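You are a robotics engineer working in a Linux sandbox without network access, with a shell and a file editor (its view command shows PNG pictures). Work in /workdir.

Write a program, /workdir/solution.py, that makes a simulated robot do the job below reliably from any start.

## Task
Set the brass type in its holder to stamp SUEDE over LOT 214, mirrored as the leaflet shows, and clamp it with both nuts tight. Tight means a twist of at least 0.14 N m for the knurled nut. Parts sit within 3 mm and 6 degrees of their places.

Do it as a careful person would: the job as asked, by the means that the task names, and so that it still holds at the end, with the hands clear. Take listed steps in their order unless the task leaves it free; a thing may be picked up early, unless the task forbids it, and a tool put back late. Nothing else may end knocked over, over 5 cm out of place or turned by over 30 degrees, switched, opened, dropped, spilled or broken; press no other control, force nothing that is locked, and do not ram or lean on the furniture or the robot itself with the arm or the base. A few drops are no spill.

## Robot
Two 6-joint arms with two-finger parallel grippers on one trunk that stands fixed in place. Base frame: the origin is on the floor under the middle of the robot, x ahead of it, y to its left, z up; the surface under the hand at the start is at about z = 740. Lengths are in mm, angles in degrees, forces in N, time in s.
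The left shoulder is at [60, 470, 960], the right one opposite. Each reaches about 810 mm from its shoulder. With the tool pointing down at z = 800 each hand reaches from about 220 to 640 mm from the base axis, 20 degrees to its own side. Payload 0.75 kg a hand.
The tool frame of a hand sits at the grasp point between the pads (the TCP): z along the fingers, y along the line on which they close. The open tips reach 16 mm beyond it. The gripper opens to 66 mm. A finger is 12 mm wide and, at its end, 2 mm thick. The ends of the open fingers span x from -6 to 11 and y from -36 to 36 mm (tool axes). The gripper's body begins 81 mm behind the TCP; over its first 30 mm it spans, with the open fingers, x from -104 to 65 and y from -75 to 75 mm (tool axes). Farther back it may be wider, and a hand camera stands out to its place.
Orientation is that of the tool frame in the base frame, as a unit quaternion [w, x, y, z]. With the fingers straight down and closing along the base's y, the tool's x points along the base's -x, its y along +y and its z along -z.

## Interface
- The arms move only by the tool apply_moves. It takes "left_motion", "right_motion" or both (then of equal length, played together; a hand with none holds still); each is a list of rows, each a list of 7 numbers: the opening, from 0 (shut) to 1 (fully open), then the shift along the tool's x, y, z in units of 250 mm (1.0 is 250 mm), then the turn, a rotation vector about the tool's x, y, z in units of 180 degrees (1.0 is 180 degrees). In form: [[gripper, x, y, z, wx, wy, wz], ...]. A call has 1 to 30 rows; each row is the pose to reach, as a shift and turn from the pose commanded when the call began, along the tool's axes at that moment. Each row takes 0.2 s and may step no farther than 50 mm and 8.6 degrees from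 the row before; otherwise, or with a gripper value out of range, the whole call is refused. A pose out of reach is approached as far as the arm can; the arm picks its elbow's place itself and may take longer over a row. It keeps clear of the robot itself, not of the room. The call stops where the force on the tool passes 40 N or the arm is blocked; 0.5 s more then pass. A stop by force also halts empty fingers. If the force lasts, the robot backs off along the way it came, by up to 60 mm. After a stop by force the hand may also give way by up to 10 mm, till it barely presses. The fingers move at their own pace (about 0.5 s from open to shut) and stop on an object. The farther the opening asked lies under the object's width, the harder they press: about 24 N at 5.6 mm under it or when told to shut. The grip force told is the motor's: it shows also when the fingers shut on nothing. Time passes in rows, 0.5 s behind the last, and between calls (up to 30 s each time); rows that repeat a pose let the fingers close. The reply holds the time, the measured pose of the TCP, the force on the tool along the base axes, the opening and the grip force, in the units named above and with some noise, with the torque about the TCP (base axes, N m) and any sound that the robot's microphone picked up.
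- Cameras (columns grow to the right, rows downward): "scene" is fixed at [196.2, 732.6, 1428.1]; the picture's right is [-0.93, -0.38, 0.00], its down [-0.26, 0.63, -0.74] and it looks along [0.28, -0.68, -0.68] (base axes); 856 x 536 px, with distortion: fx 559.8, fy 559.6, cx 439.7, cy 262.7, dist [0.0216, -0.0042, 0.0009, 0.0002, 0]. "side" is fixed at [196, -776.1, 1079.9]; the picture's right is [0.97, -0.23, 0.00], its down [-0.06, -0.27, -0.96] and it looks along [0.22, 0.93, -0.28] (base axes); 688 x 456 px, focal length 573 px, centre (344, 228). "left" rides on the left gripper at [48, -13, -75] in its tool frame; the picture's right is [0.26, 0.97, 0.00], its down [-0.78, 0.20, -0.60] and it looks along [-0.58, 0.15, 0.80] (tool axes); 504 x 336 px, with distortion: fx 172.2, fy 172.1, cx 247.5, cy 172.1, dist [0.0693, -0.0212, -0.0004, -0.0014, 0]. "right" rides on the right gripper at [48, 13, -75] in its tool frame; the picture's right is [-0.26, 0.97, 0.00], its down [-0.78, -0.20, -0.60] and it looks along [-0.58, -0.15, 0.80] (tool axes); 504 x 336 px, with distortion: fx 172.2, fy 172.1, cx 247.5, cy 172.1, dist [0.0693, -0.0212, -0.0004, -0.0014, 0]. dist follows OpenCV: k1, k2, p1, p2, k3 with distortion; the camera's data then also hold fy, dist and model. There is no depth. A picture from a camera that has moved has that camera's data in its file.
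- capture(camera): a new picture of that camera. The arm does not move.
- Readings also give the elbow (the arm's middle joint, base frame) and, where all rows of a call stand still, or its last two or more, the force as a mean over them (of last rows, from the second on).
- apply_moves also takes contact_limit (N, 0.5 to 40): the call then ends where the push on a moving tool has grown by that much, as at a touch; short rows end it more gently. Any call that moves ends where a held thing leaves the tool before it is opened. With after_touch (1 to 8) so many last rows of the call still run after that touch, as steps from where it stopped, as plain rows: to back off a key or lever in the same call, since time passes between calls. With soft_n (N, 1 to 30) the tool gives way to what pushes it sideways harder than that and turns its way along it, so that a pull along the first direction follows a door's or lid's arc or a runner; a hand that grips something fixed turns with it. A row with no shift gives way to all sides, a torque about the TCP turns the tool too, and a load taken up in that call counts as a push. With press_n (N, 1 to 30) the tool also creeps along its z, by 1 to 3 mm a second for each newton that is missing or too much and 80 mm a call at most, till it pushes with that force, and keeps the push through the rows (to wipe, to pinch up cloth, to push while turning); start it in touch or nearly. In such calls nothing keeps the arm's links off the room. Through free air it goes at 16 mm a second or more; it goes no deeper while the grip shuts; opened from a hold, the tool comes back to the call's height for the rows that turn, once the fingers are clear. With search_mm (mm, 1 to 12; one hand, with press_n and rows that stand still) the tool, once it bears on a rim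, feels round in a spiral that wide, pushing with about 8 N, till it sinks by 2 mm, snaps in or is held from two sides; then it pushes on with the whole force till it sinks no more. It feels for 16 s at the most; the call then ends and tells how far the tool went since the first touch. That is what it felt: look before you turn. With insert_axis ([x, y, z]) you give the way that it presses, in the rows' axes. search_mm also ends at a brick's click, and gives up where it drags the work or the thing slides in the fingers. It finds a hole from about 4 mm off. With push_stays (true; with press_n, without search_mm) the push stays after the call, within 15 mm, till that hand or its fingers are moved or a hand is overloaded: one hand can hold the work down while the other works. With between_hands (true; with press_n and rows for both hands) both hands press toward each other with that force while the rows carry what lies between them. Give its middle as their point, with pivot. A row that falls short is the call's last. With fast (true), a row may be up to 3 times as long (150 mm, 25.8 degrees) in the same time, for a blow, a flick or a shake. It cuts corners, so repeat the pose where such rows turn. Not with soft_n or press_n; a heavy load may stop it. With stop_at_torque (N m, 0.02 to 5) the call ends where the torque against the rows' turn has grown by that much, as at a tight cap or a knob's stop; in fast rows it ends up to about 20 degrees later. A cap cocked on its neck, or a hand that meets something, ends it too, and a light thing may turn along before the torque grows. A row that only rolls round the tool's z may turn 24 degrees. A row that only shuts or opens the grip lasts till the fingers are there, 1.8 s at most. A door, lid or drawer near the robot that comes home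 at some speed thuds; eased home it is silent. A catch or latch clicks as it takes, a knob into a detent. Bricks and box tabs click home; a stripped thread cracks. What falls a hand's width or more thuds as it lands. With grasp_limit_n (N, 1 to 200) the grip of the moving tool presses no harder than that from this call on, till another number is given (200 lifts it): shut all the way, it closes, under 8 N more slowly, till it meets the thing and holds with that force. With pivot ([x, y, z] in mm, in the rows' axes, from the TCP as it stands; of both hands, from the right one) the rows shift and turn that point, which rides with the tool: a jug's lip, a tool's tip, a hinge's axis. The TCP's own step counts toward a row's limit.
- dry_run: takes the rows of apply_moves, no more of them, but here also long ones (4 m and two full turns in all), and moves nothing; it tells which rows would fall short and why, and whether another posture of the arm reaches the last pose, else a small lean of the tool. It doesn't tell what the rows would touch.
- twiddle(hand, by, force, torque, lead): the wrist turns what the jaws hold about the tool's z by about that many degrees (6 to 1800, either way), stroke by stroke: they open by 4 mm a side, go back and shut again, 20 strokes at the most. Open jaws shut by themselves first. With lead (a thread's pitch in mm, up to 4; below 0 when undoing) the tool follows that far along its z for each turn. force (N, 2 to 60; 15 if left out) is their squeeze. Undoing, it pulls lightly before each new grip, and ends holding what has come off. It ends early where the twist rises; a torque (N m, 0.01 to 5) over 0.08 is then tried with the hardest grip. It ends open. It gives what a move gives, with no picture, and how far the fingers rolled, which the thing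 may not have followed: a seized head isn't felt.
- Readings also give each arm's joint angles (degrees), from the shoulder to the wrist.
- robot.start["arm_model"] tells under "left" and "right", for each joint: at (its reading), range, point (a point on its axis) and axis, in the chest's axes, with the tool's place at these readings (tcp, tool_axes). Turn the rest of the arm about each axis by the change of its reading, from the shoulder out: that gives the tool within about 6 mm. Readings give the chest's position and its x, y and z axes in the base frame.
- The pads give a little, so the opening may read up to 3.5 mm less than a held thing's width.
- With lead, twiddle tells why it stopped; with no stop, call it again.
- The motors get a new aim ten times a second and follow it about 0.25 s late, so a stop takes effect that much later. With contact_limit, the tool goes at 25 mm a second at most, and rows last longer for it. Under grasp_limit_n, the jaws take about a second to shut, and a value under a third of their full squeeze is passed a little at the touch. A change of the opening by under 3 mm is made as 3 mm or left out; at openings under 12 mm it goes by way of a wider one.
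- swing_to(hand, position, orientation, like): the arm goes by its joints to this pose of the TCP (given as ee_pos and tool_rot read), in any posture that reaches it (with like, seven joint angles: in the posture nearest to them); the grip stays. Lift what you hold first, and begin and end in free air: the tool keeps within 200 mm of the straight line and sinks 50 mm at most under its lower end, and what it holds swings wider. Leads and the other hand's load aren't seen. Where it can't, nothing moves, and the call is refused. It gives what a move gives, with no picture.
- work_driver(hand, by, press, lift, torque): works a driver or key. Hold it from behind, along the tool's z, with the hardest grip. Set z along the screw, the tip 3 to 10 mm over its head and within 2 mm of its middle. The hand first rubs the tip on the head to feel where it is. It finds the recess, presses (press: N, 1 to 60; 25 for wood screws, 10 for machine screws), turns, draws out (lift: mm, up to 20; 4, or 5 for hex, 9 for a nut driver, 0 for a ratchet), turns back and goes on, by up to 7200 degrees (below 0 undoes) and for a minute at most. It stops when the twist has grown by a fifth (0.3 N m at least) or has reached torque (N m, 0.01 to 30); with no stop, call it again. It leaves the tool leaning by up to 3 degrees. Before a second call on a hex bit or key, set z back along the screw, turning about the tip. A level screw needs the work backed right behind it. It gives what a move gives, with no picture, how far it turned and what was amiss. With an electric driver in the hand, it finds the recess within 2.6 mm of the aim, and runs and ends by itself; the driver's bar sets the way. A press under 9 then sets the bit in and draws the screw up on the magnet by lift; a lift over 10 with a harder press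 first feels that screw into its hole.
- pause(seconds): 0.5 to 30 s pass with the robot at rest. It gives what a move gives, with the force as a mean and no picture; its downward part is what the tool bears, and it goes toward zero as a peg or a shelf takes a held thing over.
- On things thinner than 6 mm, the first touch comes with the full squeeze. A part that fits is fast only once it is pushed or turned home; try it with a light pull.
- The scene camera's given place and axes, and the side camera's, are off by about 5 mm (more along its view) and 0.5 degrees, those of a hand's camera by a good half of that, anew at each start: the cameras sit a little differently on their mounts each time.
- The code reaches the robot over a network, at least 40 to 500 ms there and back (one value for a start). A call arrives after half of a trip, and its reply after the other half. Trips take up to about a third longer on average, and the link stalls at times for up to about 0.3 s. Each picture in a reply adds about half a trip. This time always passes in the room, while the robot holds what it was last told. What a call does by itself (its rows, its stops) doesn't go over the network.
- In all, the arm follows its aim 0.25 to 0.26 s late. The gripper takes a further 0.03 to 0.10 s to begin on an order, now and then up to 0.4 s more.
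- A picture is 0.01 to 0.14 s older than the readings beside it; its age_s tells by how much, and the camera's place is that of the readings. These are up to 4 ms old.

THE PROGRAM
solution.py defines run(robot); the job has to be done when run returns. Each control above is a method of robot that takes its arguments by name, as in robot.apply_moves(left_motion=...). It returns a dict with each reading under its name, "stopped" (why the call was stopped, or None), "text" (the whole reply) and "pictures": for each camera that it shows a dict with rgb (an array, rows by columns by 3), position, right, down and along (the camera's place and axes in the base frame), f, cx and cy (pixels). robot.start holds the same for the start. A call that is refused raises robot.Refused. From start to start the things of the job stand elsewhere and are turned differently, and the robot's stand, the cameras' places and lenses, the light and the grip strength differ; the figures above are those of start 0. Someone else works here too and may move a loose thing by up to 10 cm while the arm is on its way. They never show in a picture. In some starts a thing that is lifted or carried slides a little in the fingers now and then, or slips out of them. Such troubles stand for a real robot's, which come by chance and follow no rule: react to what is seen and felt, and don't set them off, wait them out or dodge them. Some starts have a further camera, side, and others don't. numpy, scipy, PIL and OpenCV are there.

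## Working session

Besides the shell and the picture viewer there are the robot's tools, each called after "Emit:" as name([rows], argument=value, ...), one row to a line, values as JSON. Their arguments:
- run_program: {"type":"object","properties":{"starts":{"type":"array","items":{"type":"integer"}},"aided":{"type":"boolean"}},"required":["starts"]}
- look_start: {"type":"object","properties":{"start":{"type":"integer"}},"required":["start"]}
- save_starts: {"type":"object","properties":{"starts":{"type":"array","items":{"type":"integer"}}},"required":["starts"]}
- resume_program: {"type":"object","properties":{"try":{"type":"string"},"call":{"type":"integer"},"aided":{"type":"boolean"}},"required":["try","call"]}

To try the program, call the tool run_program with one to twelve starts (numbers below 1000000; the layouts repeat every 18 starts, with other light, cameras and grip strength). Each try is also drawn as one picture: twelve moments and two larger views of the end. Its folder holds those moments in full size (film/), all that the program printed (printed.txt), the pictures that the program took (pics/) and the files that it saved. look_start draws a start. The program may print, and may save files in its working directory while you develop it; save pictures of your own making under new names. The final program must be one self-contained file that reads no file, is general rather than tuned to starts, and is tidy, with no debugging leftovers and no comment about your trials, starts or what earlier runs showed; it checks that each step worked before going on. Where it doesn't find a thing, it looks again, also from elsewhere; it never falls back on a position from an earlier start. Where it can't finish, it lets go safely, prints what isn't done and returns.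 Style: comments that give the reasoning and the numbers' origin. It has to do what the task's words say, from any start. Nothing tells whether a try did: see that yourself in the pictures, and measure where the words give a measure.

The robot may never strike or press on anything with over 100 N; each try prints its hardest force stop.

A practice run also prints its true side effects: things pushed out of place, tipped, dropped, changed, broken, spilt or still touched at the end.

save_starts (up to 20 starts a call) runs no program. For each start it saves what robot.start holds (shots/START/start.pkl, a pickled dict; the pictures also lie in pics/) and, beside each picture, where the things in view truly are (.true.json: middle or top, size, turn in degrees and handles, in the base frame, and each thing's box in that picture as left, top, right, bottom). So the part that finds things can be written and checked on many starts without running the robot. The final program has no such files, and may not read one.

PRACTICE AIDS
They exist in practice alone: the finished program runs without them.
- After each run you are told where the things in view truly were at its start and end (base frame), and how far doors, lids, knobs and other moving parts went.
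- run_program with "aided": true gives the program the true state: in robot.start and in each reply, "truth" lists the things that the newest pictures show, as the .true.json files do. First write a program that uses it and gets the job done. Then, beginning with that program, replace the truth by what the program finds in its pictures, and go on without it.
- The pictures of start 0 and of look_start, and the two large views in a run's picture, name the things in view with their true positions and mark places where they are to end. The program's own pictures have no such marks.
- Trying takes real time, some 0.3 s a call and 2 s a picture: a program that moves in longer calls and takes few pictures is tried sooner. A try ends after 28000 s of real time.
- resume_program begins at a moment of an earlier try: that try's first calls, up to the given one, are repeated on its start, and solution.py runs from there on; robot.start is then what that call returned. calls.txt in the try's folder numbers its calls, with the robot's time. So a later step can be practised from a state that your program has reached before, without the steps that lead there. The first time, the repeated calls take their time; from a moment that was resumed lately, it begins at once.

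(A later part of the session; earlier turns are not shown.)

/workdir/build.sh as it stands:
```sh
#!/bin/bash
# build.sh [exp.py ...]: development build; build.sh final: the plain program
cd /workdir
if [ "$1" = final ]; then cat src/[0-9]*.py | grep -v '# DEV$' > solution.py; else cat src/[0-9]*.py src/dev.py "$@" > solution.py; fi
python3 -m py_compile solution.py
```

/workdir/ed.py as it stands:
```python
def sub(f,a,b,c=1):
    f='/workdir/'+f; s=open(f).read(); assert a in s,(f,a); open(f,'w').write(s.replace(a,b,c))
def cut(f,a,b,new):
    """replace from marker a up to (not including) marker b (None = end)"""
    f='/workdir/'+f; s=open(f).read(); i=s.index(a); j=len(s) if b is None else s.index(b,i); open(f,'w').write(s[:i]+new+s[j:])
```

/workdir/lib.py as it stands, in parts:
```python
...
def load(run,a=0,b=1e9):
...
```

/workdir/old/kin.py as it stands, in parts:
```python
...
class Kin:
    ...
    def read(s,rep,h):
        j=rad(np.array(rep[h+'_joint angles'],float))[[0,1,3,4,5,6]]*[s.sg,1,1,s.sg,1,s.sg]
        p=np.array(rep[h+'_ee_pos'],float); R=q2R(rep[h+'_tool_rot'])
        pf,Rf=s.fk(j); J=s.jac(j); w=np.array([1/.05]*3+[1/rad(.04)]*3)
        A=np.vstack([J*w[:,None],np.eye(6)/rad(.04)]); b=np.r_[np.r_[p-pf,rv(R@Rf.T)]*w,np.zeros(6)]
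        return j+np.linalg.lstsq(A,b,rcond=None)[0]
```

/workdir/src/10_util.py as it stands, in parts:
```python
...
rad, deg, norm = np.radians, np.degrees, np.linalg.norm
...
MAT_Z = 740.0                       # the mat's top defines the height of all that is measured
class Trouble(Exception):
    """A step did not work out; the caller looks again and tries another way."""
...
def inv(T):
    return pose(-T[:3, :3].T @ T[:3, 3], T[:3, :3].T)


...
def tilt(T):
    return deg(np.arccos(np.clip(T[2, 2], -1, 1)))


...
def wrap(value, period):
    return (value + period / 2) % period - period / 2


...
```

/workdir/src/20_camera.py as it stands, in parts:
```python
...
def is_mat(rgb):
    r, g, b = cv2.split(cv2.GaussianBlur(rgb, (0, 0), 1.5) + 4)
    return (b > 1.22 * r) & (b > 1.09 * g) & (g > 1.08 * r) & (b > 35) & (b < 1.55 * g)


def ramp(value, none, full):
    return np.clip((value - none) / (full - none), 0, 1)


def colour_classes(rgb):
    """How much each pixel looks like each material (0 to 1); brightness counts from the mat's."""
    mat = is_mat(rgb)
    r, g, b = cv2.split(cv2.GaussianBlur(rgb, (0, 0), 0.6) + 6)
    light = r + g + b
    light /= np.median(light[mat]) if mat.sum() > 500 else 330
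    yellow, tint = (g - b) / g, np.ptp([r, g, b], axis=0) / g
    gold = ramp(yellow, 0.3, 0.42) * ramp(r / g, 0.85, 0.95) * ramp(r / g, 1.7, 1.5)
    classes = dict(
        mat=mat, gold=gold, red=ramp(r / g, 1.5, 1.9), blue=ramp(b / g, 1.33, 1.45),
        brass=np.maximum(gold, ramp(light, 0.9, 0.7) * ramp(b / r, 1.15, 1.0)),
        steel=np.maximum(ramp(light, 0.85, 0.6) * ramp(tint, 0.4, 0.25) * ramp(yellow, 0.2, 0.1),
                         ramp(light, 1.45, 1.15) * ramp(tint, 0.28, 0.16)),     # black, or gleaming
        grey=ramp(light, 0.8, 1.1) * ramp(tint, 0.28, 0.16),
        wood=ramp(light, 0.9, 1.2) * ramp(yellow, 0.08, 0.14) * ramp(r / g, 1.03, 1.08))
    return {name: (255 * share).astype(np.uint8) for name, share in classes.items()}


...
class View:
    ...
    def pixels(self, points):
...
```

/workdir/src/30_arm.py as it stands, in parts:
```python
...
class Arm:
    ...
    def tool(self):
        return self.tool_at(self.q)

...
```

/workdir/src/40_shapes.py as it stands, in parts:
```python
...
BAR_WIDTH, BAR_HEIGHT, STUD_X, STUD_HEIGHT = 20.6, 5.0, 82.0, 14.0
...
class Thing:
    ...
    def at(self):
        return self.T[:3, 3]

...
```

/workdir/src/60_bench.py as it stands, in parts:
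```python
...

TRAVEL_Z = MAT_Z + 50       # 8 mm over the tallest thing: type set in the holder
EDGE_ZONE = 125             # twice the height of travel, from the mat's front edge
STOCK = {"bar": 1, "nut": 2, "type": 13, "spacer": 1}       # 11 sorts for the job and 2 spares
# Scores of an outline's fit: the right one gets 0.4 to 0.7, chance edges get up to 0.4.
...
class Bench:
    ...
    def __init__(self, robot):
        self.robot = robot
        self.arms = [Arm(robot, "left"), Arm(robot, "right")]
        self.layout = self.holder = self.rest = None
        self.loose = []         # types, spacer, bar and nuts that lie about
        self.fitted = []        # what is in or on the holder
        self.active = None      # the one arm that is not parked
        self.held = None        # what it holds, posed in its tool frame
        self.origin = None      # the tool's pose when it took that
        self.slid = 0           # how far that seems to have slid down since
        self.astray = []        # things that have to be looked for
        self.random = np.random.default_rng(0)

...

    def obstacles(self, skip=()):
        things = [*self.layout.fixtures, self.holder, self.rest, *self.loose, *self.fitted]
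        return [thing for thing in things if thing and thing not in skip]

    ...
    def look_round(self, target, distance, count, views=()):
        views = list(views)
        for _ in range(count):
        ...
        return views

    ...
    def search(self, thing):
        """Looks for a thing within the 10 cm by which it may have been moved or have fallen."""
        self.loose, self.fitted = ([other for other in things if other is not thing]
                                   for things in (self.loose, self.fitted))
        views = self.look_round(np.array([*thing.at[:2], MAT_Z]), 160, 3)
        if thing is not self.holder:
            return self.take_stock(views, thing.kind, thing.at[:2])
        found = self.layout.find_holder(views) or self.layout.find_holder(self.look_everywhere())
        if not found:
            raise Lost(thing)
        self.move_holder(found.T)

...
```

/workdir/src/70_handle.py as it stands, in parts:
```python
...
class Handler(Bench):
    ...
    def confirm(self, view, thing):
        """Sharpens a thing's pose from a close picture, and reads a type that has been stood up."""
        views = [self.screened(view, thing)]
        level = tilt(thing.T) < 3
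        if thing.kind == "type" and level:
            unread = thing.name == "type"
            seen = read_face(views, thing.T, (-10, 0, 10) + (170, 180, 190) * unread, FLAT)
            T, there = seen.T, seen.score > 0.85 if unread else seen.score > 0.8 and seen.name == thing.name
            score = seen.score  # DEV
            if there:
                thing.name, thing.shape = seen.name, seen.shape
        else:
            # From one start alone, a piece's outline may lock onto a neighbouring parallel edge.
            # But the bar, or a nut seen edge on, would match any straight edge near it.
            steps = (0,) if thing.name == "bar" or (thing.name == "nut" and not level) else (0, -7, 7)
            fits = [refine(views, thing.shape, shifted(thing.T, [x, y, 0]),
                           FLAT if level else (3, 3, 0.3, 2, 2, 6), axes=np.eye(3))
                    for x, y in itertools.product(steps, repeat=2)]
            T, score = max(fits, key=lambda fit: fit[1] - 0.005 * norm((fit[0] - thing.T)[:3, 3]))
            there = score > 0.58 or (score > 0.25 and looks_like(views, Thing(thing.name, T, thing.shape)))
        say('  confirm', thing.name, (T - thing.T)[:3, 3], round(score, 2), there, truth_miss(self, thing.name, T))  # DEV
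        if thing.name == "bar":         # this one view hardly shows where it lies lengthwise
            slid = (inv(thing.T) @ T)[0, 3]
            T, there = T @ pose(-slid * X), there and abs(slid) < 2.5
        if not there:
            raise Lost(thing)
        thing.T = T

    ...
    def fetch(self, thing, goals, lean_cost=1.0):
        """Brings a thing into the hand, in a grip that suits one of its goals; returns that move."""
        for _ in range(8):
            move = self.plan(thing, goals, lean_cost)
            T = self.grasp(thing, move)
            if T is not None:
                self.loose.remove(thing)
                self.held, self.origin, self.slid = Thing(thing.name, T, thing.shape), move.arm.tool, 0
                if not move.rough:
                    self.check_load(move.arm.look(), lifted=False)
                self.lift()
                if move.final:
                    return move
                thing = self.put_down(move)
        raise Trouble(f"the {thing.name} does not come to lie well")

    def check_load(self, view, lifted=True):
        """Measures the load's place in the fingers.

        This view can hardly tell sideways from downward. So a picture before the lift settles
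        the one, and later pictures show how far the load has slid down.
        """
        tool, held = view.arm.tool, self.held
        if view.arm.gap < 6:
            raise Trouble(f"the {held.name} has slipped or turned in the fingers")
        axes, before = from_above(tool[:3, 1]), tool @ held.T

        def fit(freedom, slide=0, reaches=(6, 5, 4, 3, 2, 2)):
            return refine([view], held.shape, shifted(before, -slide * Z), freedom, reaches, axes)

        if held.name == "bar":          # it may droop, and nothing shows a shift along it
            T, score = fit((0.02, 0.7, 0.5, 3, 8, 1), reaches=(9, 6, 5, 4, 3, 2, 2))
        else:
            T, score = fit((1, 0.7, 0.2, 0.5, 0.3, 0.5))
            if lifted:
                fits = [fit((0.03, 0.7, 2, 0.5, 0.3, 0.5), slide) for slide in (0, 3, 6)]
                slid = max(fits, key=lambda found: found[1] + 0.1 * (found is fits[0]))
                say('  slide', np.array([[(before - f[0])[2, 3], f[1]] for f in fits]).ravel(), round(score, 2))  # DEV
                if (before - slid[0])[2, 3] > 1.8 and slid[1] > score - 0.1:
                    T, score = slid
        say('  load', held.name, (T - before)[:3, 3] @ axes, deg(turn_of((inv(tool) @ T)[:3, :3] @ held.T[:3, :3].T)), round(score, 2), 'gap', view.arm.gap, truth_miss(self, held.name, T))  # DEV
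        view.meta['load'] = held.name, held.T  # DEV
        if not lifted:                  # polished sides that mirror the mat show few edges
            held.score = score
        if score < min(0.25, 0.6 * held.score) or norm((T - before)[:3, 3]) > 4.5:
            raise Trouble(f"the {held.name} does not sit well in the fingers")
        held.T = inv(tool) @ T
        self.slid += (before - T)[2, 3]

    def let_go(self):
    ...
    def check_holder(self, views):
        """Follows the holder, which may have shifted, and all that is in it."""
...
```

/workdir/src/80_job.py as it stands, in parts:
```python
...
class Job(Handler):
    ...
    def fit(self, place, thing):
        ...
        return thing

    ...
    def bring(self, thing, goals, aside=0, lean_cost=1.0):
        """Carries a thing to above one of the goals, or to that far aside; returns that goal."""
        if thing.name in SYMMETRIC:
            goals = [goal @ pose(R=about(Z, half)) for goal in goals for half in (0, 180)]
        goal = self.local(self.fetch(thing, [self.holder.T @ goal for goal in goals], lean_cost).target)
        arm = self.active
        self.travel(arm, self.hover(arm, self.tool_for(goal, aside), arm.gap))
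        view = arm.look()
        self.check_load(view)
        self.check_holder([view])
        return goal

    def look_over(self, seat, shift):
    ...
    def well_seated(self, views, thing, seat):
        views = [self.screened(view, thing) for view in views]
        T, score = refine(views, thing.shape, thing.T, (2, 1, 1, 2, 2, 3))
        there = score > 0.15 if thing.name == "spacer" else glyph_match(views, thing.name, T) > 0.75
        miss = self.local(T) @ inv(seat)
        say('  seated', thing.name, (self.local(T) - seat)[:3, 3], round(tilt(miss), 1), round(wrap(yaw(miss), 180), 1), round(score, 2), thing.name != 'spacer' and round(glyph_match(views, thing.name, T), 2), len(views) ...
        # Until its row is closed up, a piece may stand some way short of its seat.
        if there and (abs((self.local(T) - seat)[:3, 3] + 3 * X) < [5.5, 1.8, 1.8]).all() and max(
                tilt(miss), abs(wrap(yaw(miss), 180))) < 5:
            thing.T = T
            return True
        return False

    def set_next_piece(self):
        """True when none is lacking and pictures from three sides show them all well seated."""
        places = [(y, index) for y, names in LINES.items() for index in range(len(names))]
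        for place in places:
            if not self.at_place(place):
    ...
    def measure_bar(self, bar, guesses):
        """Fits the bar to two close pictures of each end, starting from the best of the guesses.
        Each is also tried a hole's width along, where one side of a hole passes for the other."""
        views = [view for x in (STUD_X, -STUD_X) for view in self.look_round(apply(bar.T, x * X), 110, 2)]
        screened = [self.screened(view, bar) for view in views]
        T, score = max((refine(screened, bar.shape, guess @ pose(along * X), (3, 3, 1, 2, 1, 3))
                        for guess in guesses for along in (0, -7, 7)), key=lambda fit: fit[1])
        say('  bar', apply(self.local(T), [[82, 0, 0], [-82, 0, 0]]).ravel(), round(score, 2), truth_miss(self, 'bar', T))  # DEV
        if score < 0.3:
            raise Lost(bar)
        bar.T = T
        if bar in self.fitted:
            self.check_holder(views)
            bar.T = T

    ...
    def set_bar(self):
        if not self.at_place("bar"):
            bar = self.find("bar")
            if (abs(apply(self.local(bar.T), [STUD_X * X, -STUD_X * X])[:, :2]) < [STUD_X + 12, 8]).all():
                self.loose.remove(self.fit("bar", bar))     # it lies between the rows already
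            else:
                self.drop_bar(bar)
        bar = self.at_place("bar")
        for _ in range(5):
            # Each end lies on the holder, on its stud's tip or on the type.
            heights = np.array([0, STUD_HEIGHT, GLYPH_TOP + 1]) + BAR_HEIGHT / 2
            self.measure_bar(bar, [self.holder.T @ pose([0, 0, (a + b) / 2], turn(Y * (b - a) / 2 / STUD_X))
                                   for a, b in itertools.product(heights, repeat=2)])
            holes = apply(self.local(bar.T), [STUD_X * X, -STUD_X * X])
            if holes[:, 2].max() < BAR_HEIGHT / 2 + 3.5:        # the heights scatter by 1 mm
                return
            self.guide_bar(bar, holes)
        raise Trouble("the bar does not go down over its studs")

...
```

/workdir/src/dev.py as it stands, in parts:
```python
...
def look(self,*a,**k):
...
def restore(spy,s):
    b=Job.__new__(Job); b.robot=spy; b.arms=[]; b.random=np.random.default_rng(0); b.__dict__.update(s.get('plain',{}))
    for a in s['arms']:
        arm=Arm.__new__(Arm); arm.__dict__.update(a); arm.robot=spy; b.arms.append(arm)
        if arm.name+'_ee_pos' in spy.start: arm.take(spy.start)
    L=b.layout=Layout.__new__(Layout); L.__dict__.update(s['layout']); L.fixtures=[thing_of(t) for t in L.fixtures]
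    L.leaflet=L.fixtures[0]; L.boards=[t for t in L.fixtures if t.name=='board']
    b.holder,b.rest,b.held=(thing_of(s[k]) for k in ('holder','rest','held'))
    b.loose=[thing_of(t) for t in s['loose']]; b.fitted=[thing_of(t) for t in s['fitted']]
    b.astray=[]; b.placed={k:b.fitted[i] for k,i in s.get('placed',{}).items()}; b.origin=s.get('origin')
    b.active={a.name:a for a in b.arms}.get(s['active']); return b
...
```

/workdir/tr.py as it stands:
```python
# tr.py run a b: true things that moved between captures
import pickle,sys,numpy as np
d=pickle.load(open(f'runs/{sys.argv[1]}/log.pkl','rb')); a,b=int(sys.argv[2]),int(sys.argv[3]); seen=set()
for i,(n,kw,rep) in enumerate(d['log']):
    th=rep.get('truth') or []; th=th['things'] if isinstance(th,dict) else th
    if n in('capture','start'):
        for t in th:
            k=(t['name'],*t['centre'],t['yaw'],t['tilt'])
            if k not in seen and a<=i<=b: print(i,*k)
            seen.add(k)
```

```bash
cd /workdir && cat > e1.py <<'E'
from ed import *
f='src/60_bench.py'
sub(f,'''TRAVEL_Z = MAT_Z + 50       # 8 mm over the tallest thing: type set in the holder
''','''TRAVEL_Z = MAT_Z + 50       # 8 mm over the tallest thing: type set in the holder
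LEANING_Z = MAT_Z + 90      # and over the end of a fallen bar that leans on that
''')
sub(f,'''        self.random = np.random''','''        self.travel_z = TRAVEL_Z
        self.random = np.random''')
s=open(f).read(); i=s.index('    def obstacles'); s=s[:i]+s[i:].replace('TRAVEL_Z','self.travel_z'); open(f,'w').write(s)
sub(f,'''        views = self.look_round(np.array([*thing.at[:2], MAT_Z]), 160, 3)
''','''        if thing.name == "bar":
            self.travel_z = LEANING_Z
        views = self.look_round(np.array([*thing.at[:2], MAT_Z]), 220 if thing.name == "bar" else 160, 3)
''')
f='src/70_handle.py'
sub(f,'''                if not move.rough:
                    self.check_load(move.arm.look(), lifted=False)
''','''                self.travel_z = TRAVEL_Z
                if not move.rough:
                    self.check_load(move.arm.look(), lifted=False)
''')
sub(f,'''        level = tilt(thing.T) < 3
''','''        level = abs(wrap(tilt(thing.T), 360 if thing.kind == "type" else 180)) < 3
''')
sub(f,'''    def check_load(self, view, lifted=True):
        """Measures the load's place in the fingers.
''','''    def check_load(self, view, lifted=True):
        """Measures the load's place in the fingers; False if it is not found there.
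''')
sub(f,'''            T, score = fit((1, 0.7, 0.2, 0.5, 0.3, 0.5))''','''            T, score = fit((1, 0.1, 0.2, 0.5, 0.3, 0.5))''')
sub(f,'''fit((0.03, 0.7, 2, 0.5, 0.3, 0.5), slide)''','''fit((0.03, 0.1, 2, 0.5, 0.3, 0.5), slide)''')
sub(f,'''            raise Trouble(f"the {held.name} does not sit well in the fingers")
        held.T = inv(tool) @ T
        self.slid += (before - T)[2, 3]
''','''            return False
        held.T = inv(tool) @ T
        held.T[1, 3] = np.clip(held.T[1, 3], -0.25, 0.25)       # the pads centre it, but for the camera's error
        self.slid += (before - T)[2, 3]
        return True
''')
sub(f,'''                if not move.rough:
                    self.check_load(move.arm.look(), lifted=False)
''','''                if not move.rough and not self.check_load(move.arm.look(), lifted=False):
                    raise Trouble(f"the {thing.name} has moved as the fingers shut")
''')
f='src/80_job.py'
sub(f,'''        view = arm.look()
        self.check_load(view)
        self.check_holder([view])
        return goal
''','''        self.check_both()
        return goal

    def check_both(self):
        view = self.active.look()
        if not self.check_load(view):
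            raise Trouble(f"the {self.held.name} does not sit well in the fingers")
        self.check_holder([view])
''')
sub(f,'''        view = arm.look()
        self.check_load(view)
        self.check_holder([view])
''','''        self.check_both()
''')
sub(f,'''        Each is also tried a hole's width along, where one side of a hole passes for the other."""''','''        Each is also tried further along, where one side of a hole passes for the other."""''')
sub(f,'''for along in (0, -7, 7))''','''for along in (0, -7, 7, -14, 14))''')
sub(f,'''            if holes[:, 2].max() < BAR_HEIGHT / 2 + 3.5:        # the heights scatter by 1 mm
''','''            self.travel_z = TRAVEL_Z
            if holes[:, 2].max() < BAR_HEIGHT / 2 + 3.5:        # the heights scatter by 1 mm
''')
E
python3 e1.py; sed -i 's/b=Job.__new__(Job); b.robot=spy;/b=Job.__new__(Job); b.travel_z=TRAVEL_Z; b.robot=spy;/' src/dev.py; cat m50.py; cat > m74.py <<'E'
exec(open('/workdir/lib.py').read())
for run,c in (('054_start42',920),('054_start42',1085)):
    d,V=load(run,c,c); v=V[0]
    t=[t for t in d['log'][c][2]['truth'] if 'nut' in t['name']]; t=min(t,key=lambda t:norm(np.array(t['centre'])-v.tool[:3,3]))
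    u=v.pixels(np.array(t['centre'])+d['dump']['off']).astype(int); mat=is_mat(v.rgb); rgb=cv2.GaussianBlur(v.rgb,(0,0),.6)+6; L=rgb.sum(-1); L/=np.median(L[mat])
    for k in range(-12,13,3): print(k,rgb[u[1]+k,u[0]].round(),L[u[1]+k,u[0]].round(2))
    print('mat light pct',np.percentile(L[mat],[.1,1,5]))
E
python3 m74.py
```

```text
exec(open('/workdir/m48.py').read().split("if __"+"name__")[0])
for run in RUNS:
    d,b,V,th=survey_of(run); L=b.layout
    plan=Plan(L.low-[30,80],L.high+[0,80],2.0); free=L.workspace(plan,45)
    for t in (b.holder,b.rest):
        if t: free&=t.beside(plan.xy)>5
    if not b.rest:
        bar=L.find_bar(V); free&=Thing('rest',bar.T).beside(plan.xy)>5
    free0=free.copy()
    for t in th:
        if 'brass' in t['name']: free&=norm(plan.xy-t['at'][:2],axis=-1)>18
    P=lambda m,z:plan.painted(V,m,MAT_Z+z,L.leaflet)
    out=[run]
    for name,layers,fr,least in (('brass',[(P('gold',12)+P('brass',12))/2],free0,.1),('nut',[P('steel',z) for z in (7,17)],free,.15),('spacer',[P('grey',z) for z in (9,20,30)],free,.06)):
        sp=plan.spots(layers,fr,least)
        ks=[]
        for t in th:
            if name in t['name']:
                k=[i for i,xy in enumerate(sp) if norm(xy-t['at'][:2])<14]
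                ks.append(k[0] if k else 99)
        out.append(f'{name} {sorted(ks)[-2:]} /{len(sp)}')
    print(' | '.join(out),flush=True)
-12 [14. 15. 20.] 0.14
-9 [15. 18. 20.] 0.14
-6 [11. 12. 12.] 0.1
-3 [11. 12. 16.] 0.11
0 [12. 16. 20.] 0.13
3 [37. 40. 42.] 0.33
6 [68. 68. 70.] 0.57
9 [57. 58. 60.] 0.49
12 [59. 54. 50.] 0.45
mat light pct [0.3  0.48 0.61]
-12 [13. 16. 22.] 0.16
-9 [12. 15. 20.] 0.15
-6 [38. 40. 41.] 0.37
-3 [49. 51. 52.] 0.47
0 [53. 54. 54.] 0.51
3 [31. 32. 33.] 0.3
6 [7. 7. 7.] 0.06
9 [42. 45. 45.] 0.41
12 [51. 55. 56.] 0.51
mat light pct [0.28 0.43 0.64]
```

```bash
cd /workdir && sed -i "s/^for run in RUNS:/for run in RUNS+['054_start42','054_start36','052_start6']:/" m50.py && (python3 m50.py > a.txt 2>&1; python3 - <<'E'
from ed import *
sub('src/20_camera.py','''    classes = dict(
''','''    black = np.maximum(ramp(light, 0.85, 0.6) * ramp(tint, 0.4, 0.25), ramp(light, 0.36, 0.24))
    classes = dict(
''')
sub('src/20_camera.py','''        steel=np.maximum(ramp(light, 0.85, 0.6) * ramp(tint, 0.4, 0.25) * ramp(yellow, 0.2, 0.1),
                         ramp(light, 1.45, 1.15) * ramp(tint, 0.28, 0.16)),     # black, or gleaming
''','''        steel=np.maximum(black * ramp(yellow, 0.2, 0.1),
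                         ramp(light, 1.45, 1.15) * ramp(tint, 0.28, 0.16)),     # black, or gleaming
''')
E
python3 m50.py > b.txt 2>&1); paste <(cut -d'|' -f1,2,3,4 a.txt) <(cut -d'|' -f3 b.txt)
```

```text
040_start21 | brass [11, 12] /15 | nut [0, 1] /15 | spacer [0] /40	 nut [0, 1] /15 
040_start24 | brass [11, 12] /16 | nut [0, 1] /12 | spacer [0] /35	 nut [0, 1] /12 
040_start26 | brass [11, 12] /15 | nut [0, 1] /8 | spacer [0] /38	 nut [0, 1] /8 
040_start27 | brass [11, 12] /15 | nut [0, 1] /8 | spacer [1] /34	 nut [0, 1] /8 
040_start28 | brass [11, 12] /15 | nut [0, 1] /7 | spacer [0] /34	 nut [0, 1] /7 
040_start29 | brass [11, 12] /15 | nut [0, 1] /9 | spacer [1] /34	 nut [0, 1] /9 
041_start18 | brass [11, 14] /17 | nut [0, 1] /9 | spacer [0] /28	 nut [0, 1] /9 
041_start30 | brass [11, 12] /17 | nut [0, 1] /12 | spacer [0] /38	 nut [0, 1] /12 
041_start31 | brass [11, 12] /15 | nut [0, 1] /11 | spacer [0] /32	 nut [0, 1] /11 
041_start32 | brass [11, 12] /16 | nut [0, 1] /6 | spacer [3] /28	 nut [0, 1] /6 
041_start33 | brass [11, 12] /17 | nut [0, 1] /13 | spacer [0] /22	 nut [0, 1] /13 
041_start34 | brass [10, 11] /16 | nut [0, 1] /10 | spacer [0] /32	 nut [0, 1] /10 
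035_start4 | brass [11, 12] /16 | nut [0, 1] /8 | spacer [0] /32	 nut [0, 1] /8 
035_start7 | brass [11, 12] /15 | nut [0, 1] /10 | spacer [0] /46	 nut [0, 1] /10 
036_start1 | brass [11, 12] /15 | nut [0, 1] /13 | spacer [0] /34	 nut [0, 1] /13 
036_start2 | brass [11, 12] /14 | nut [0, 1] /5 | spacer [0] /37	 nut [0, 1] /5 
036_start5 | brass [11, 12] /15 | nut [0, 1] /10 | spacer [1] /39	 nut [0, 1] /10 
039_start0 | brass [11, 14] /17 | nut [0, 1] /6 | spacer [1] /36	 nut [0, 1] /6 
039_start2 | brass [11, 12] /14 | nut [0, 1] /5 | spacer [0] /38	 nut [0, 1] /5 
039_start5 | brass [11, 12] /15 | nut [0, 1] /10 | spacer [1] /41	 nut [0, 1] /10 
039_start17 | brass [11, 12] /17 | nut [0, 1] /16 | spacer [1] /40	 nut [0, 1] /16 
054_start42 | brass [11, 12] /16 | nut [0, 1] /17 | spacer [0] /35	 nut [0, 1] /17 
054_start36 | brass [11, 13] /18 | nut [0, 1] /6 | spacer [0] /37	 nut [0, 1] /6 
052_start6 | brass [11, 12] /17 | nut [0, 1] /11 | spacer [0] /35	 nut [0, 1] /11 
```

```bash
cd /workdir && diff -r old/src_ctx11 src | grep -c '^[<>]'; grep -n "black" src/20_camera.py; grep -n "travel_z" src/*.py; sed -n '/def fetch/,/def let_go/p' src/70_handle.py; ./build.sh && echo built
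```

```text
169
35:    black = np.maximum(ramp(light, 0.85, 0.6) * ramp(tint, 0.4, 0.25), ramp(light, 0.36, 0.24))
39:        steel=np.maximum(black * ramp(yellow, 0.2, 0.1),
40:                         ramp(light, 1.45, 1.15) * ramp(tint, 0.28, 0.16)),     # black, or gleaming
src/60_bench.py:27:        self.travel_z = TRAVEL_Z
src/60_bench.py:88:        height = max(self.travel_z + 5 - self.lowest(T, gap), 0)
src/60_bench.py:96:            if self.lowest(arm.tool, arm.gap) > self.travel_z:
src/60_bench.py:137:        floor = min(self.lowest(ends, gap).min() - 0.5, self.travel_z)
src/60_bench.py:180:            usable = (arm.slack(poses) > 3) & (poses[:, 2, 3] > self.travel_z + 18) & (ray[:, 2] < -0.55)
src/60_bench.py:183:            if self.lowest(T, OPEN) > self.travel_z + 5 and self.room(T, OPEN) > 9:
src/60_bench.py:362:            self.travel_z = LEANING_Z
src/70_handle.py:100:                self.travel_z = TRAVEL_Z
src/80_job.py:248:            self.travel_z = TRAVEL_Z
src/dev.py:48:    b=Job.__new__(Job); b.travel_z=TRAVEL_Z; b.robot=spy; b.arms=[]; b.random=np.random.default_rng(0); b.__dict__.update(s.get('plain',{}))
    def fetch(self, thing, goals, lean_cost=1.0):
        """Brings a thing into the hand, in a grip that suits one of its goals; returns that move."""
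        for _ in range(8):
            move = self.plan(thing, goals, lean_cost)
            T = self.grasp(thing, move)
            if T is not None:
                self.loose.remove(thing)
                self.held, self.origin, self.slid = Thing(thing.name, T, thing.shape), move.arm.tool, 0
                self.travel_z = TRAVEL_Z
                if not move.rough and not self.check_load(move.arm.look(), lifted=False):
                    raise Trouble(f"the {thing.name} has moved as the fingers shut")
                self.lift()
                if move.final:
                    return move
                thing = self.put_down(move)
        raise Trouble(f"the {thing.name} does not come to lie well")

    def check_load(self, view, lifted=True):
        """Measures the load's place in the fingers; False if it is not found there.

        This view can hardly tell sideways from downward. So a picture before the lift settles
        the one, and later pictures show how far the load has slid down.
        """
        tool, held = view.arm.tool, self.held
        if view.arm.gap < 6:
            raise Trouble(f"the {held.name} has slipped or turned in the fingers")
        axes, before = from_above(tool[:3, 1]), tool @ held.T

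        def fit(freedom, slide=0, reaches=(6, 5, 4, 3, 2, 2)):
            return refine([view], held.shape, shifted(before, -slide * Z), freedom, reaches, axes)

        if held.name == "bar":          # it may droop, and nothing shows a shift along it
            T, score = fit((0.02, 0.7, 0.5, 3, 8, 1), reaches=(9, 6, 5, 4, 3, 2, 2))
        else:
            T, score = fit((1, 0.1, 0.2, 0.5, 0.3, 0.5))
            if lifted:
                fits = [fit((0.03, 0.1, 2, 0.5, 0.3, 0.5), slide) for slide in (0, 3, 6)]
                slid = max(fits, key=lambda found: found[1] + 0.1 * (found is fits[0]))
                say('  slide', np.array([[(before - f[0])[2, 3], f[1]] for f in fits]).ravel(), round(score, 2))  # DEV
                if (before - slid[0])[2, 3] > 1.8 and slid[1] > score - 0.1:
                    T, score = slid
        say('  load', held.name, (T - before)[:3, 3] @ axes, deg(turn_of((inv(tool) @ T)[:3, :3] @ held.T[:3, :3].T)), round(score, 2), 'gap', view.arm.gap, truth_miss(self, held.name, T))  # DEV
        view.meta['load'] = held.name, held.T  # DEV
        if not lifted:                  # polished sides that mirror the mat show few edges
            held.score = score
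        if score < min(0.25, 0.6 * held.score) or norm((T - before)[:3, 3]) > 4.5:
            return False
        held.T = inv(tool) @ T
        held.T[1, 3] = np.clip(held.T[1, 3], -0.25, 0.25)       # the pads centre it, but for the camera's error
        self.slid += (before - T)[2, 3]
        return True

    def let_go(self):
built
```

```bash
cd /workdir && awk -F'[][ ]' '($2>=250 && $2<=345) || ($2>=395 && $2<=432)' runs/054_start36/say.txt | grep -v -E "holder|False$" | cut -c1-170; python3 tr.py 054_start36 250 432
```

```text
[250 587s]   load O [-0.32 -0.22  0.01] [-0.06  0.03  0.  ] 0.59 gap 15.2 true[-0.69 -0.1   0.5 ] yaw 1 tilt 0/0
[250 587s]   slant 55 1 0
[251 590s] TROUBLE the left arm was stopped: stopped in row 8 (left hand): the held thing left the tool; the commanded pose is now the measured one
[260 607s] PIECE O
[263 618s]   confirm O [0.1  0.07 0.  ] 0.94 True true[-0.04 -0.44 -0.  ] yaw 1 tilt 0/0
[266 626s]   grasp O left lean 0 width 16.0 gap 15.2 final True [ 0.6  -0.4   0.01]
[267 626s]   load O [-0.4  -0.15  0.01] [-0.12  0.04  0.04] 0.62 gap 15.2 true[-0.51 -0.39  0.05] yaw 0 tilt 0/0
[267 626s]   slant 57 1 0
[270 633s]   slide [ 0.2   0.19  4.37  0.26 10.97  0.51] 0.19
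[270 633s]   load O [ 0.    0.1  10.97] [ 0.18 -0.02 -0.09] 0.51 gap 15.2 true[-0.63 -0.46 -0.72] yaw -0 tilt 0/0
[270 633s] TROUBLE the O does not sit well in the fingers
[284 665s] PIECE O
[286 669s]   confirm O [0.05 0.08 0.  ] 0.93 True true[ 0.    0.06 -0.02] yaw 1 tilt 0/0
[289 677s]   grasp O left lean 0 width 16.0 gap 15.2 final True [-0.66 -0.73  1.47]
[290 677s]   load O [-0.24 -0.12  0.01] [-0.08  0.    0.05] 0.61 gap 15.2 true[-0.25 -0.01  0.2 ] yaw 0 tilt 0/0
[290 677s]   slant 57 1 0
[293 684s]   slide [-0.09  0.62 -0.01  0.61  0.11  0.6 ] 0.62
[293 684s]   load O [-0.09 -0.03  0.02] [-0.06  0.   -0.05] 0.62 gap 15.2 true[-0.14 -0.05  0.2 ] yaw -0 tilt 0/0
[295 688s]   slide [0.15 0.61 0.21 0.61 5.04 0.36] 0.61
[295 688s]   load O [0.09 0.02 0.01] [-0.04  0.   -0.03] 0.61 gap 15.2 true[-0.   -0.66 -0.14] yaw 0 tilt 0/0
[298 695s]   over [-6.02 -0.12  9.33] down [-5.57 -0.45  1.82] trim [ 0.79 -0.28  0.57]
[299 697s]   slid [ 0.45 -1.12  0.29]
[302 700s]   seated O [0.42 0.09 0.25] 3.1 1.6 0.66 0.93 1
[302 700s] PIECE T
[306 718s]   confirm T [ 0.05  0.07 -0.  ] 0.97 True true[-0.05 -0.12 -0.01] yaw -0 tilt 0/0
[311 731s]   grasp T right lean 7 width 16.0 gap 15.2 final False [0.46 0.65 0.56]
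[312 731s]   load T [-1.29  0.07 -0.04] [-0.08 -0.01 -0.03] 0.75 gap 15.2 true[-0.37 -0.36 -0.23] yaw -0 tilt 0/0
[315 740s] TROUBLE the right arm was stopped: stopped in row 23 (right hand): the held thing left the tool; the commanded pose is now the measured one
[333 781s]   spot type [266.21 -49.14] ('type', array([268.85, -46.14, 750.68]), 180, np.float64(0.38))
[342 806s]   spot type [334.28 -45.08] None
[342 806s] PIECE T
[397 942s]   confirm spacer [-0.07 -0.05  0.04] 0.56 True true[-0.09 -0.3  -0.03] yaw 3 tilt 103/104
[401 952s]   grasp spacer left lean 2 width 9.0 gap 8.3 final False [-0.56 -0.37  0.06]
[402 952s]   load spacer [-0.81  0.04 -0.02] [-0.07 -0.   -0.01] 0.49 gap 8.3 true[ 0.23 -0.65  0.08] yaw 2 tilt 103/104
[405 960s]   slide [-0.08  0.18  0.98  0.14  5.92  0.07] 0.18
[405 960s]   load spacer [-0.01 -0.03 -0.  ] [ 0.02 -0.01  0.01] 0.18 gap 8.3 true[-0.17 -0.45 -0.46] yaw 0 tilt 104/105
[405 960s] TROUBLE the spacer does not sit well in the fingers
[428 1013s]   spot spacer [590.21 314.86] None
256 brass type 331.0 292.0 753.0 7.0 0
267 brass type 331.0 293.0 753.0 7.0 0
270 brass type 396.0 30.0 799.0 -8.0 0
280 brass type 332.0 292.0 753.0 7.0 0
290 brass type 332.0 293.0 753.0 7.0 0
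293 brass type 394.0 31.0 810.0 -8.0 0
295 brass type 394.0 32.0 781.0 -9.0 0
302 brass type 400.0 30.0 769.0 -8.0 0
312 brass type 522.0 -95.0 753.0 -120.0 0
320 brass type 287.0 -26.0 753.0 118.0 180
351 brass type 286.0 -25.0 753.0 118.0 180
355 brass type 409.0 -31.0 808.0 0.0 125
360 brass type 408.0 -28.0 750.0 0.0 99
371 brass type 424.0 -190.0 812.0 29.0 29
376 brass type 419.0 -183.0 763.0 30.0 0
386 brass type 378.0 34.0 808.0 -9.0 1
388 brass type 378.0 33.0 780.0 -8.0 0
394 brass type 379.0 34.0 769.0 -8.0 0
402 spacer block 484.0 307.0 750.0 -130.0 104
405 spacer block 408.0 122.0 806.0 -60.0 105
415 spacer block 485.0 309.0 750.0 -130.0 104
```

```bash
cd /workdir && cat build.sh && wc -l src/*.py && ls
```

```text
#!/bin/bash
# build.sh [exp.py ...]: development build; build.sh final: the plain program
cd /workdir
if [ "$1" = final ]; then cat src/[0-9]*.py | grep -v '# DEV$' > solution.py; else cat src/[0-9]*.py src/dev.py "$@" > solution.py; fi
python3 -m py_compile solution.py
    93 src/10_util.py
   201 src/20_camera.py
    43 src/25_hand.py
   338 src/30_arm.py
   180 src/40_shapes.py
    56 src/45_fit.py
   230 src/50_find.py
    91 src/55_layout.py
   385 src/60_bench.py
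   195 src/65_plan.py
   224 src/70_handle.py
   409 src/80_job.py
    79 src/dev.py
  2524 total
__pycache__
a.txt
b.txt
build.sh
cal.pkl
calls.py
crop.py
e1.py
ed.py
exp1.py
exp10.py
exp11.py
exp12.py
exp2.py
exp20.py
exp21.py
exp22.py
exp3.py
exp30.py
exp31.py
exp4.py
exp5.py
exp6.py
exp7.py
exp8.py
exp9.py
explib.py
fol.py
fric.pkl
glyphs.pkl
glyphs2.pkl
items.pkl
lib.py
m1.py
m10.py
m11.py
m12.py
m13.py
m14.py
m15.py
m16.py
m17.py
m18.py
m19.py
m2.py
m20.py
m21.py
m22.py
m23.py
m24.py
m25.py
m26.py
m27.py
m28.py
m29.py
m3.py
m30.py
m31.py
m32.py
m33.py
m34.py
m35.py
m36.py
m37.py
m4.py
m40.py
m41.py
m42.py
m43.py
m44.py
m45.py
m46.py
m47.py
m48.py
m49.py
m5.py
m50.py
m51.py
m52.py
m53.py
m54.py
m55.py
m56.py
m57.py
m58.py
m59.py
m6.py
m60.py
m61.py
m62.py
m63.py
m64.py
m65.py
m66.py
m67.py
m68.py
m69.py
m7.py
m70.py
m71.py
m72.py
m73.py
m74.py
m8.py
m9.py
mkres.py
mont.py
o.png
o1.png
old
pics
plot.py
probe.pkl
res.py
runs
shots
solution.py
src
start0
summ.py
survey.py
tr.py
tw.py
v
vs0.pkl
```

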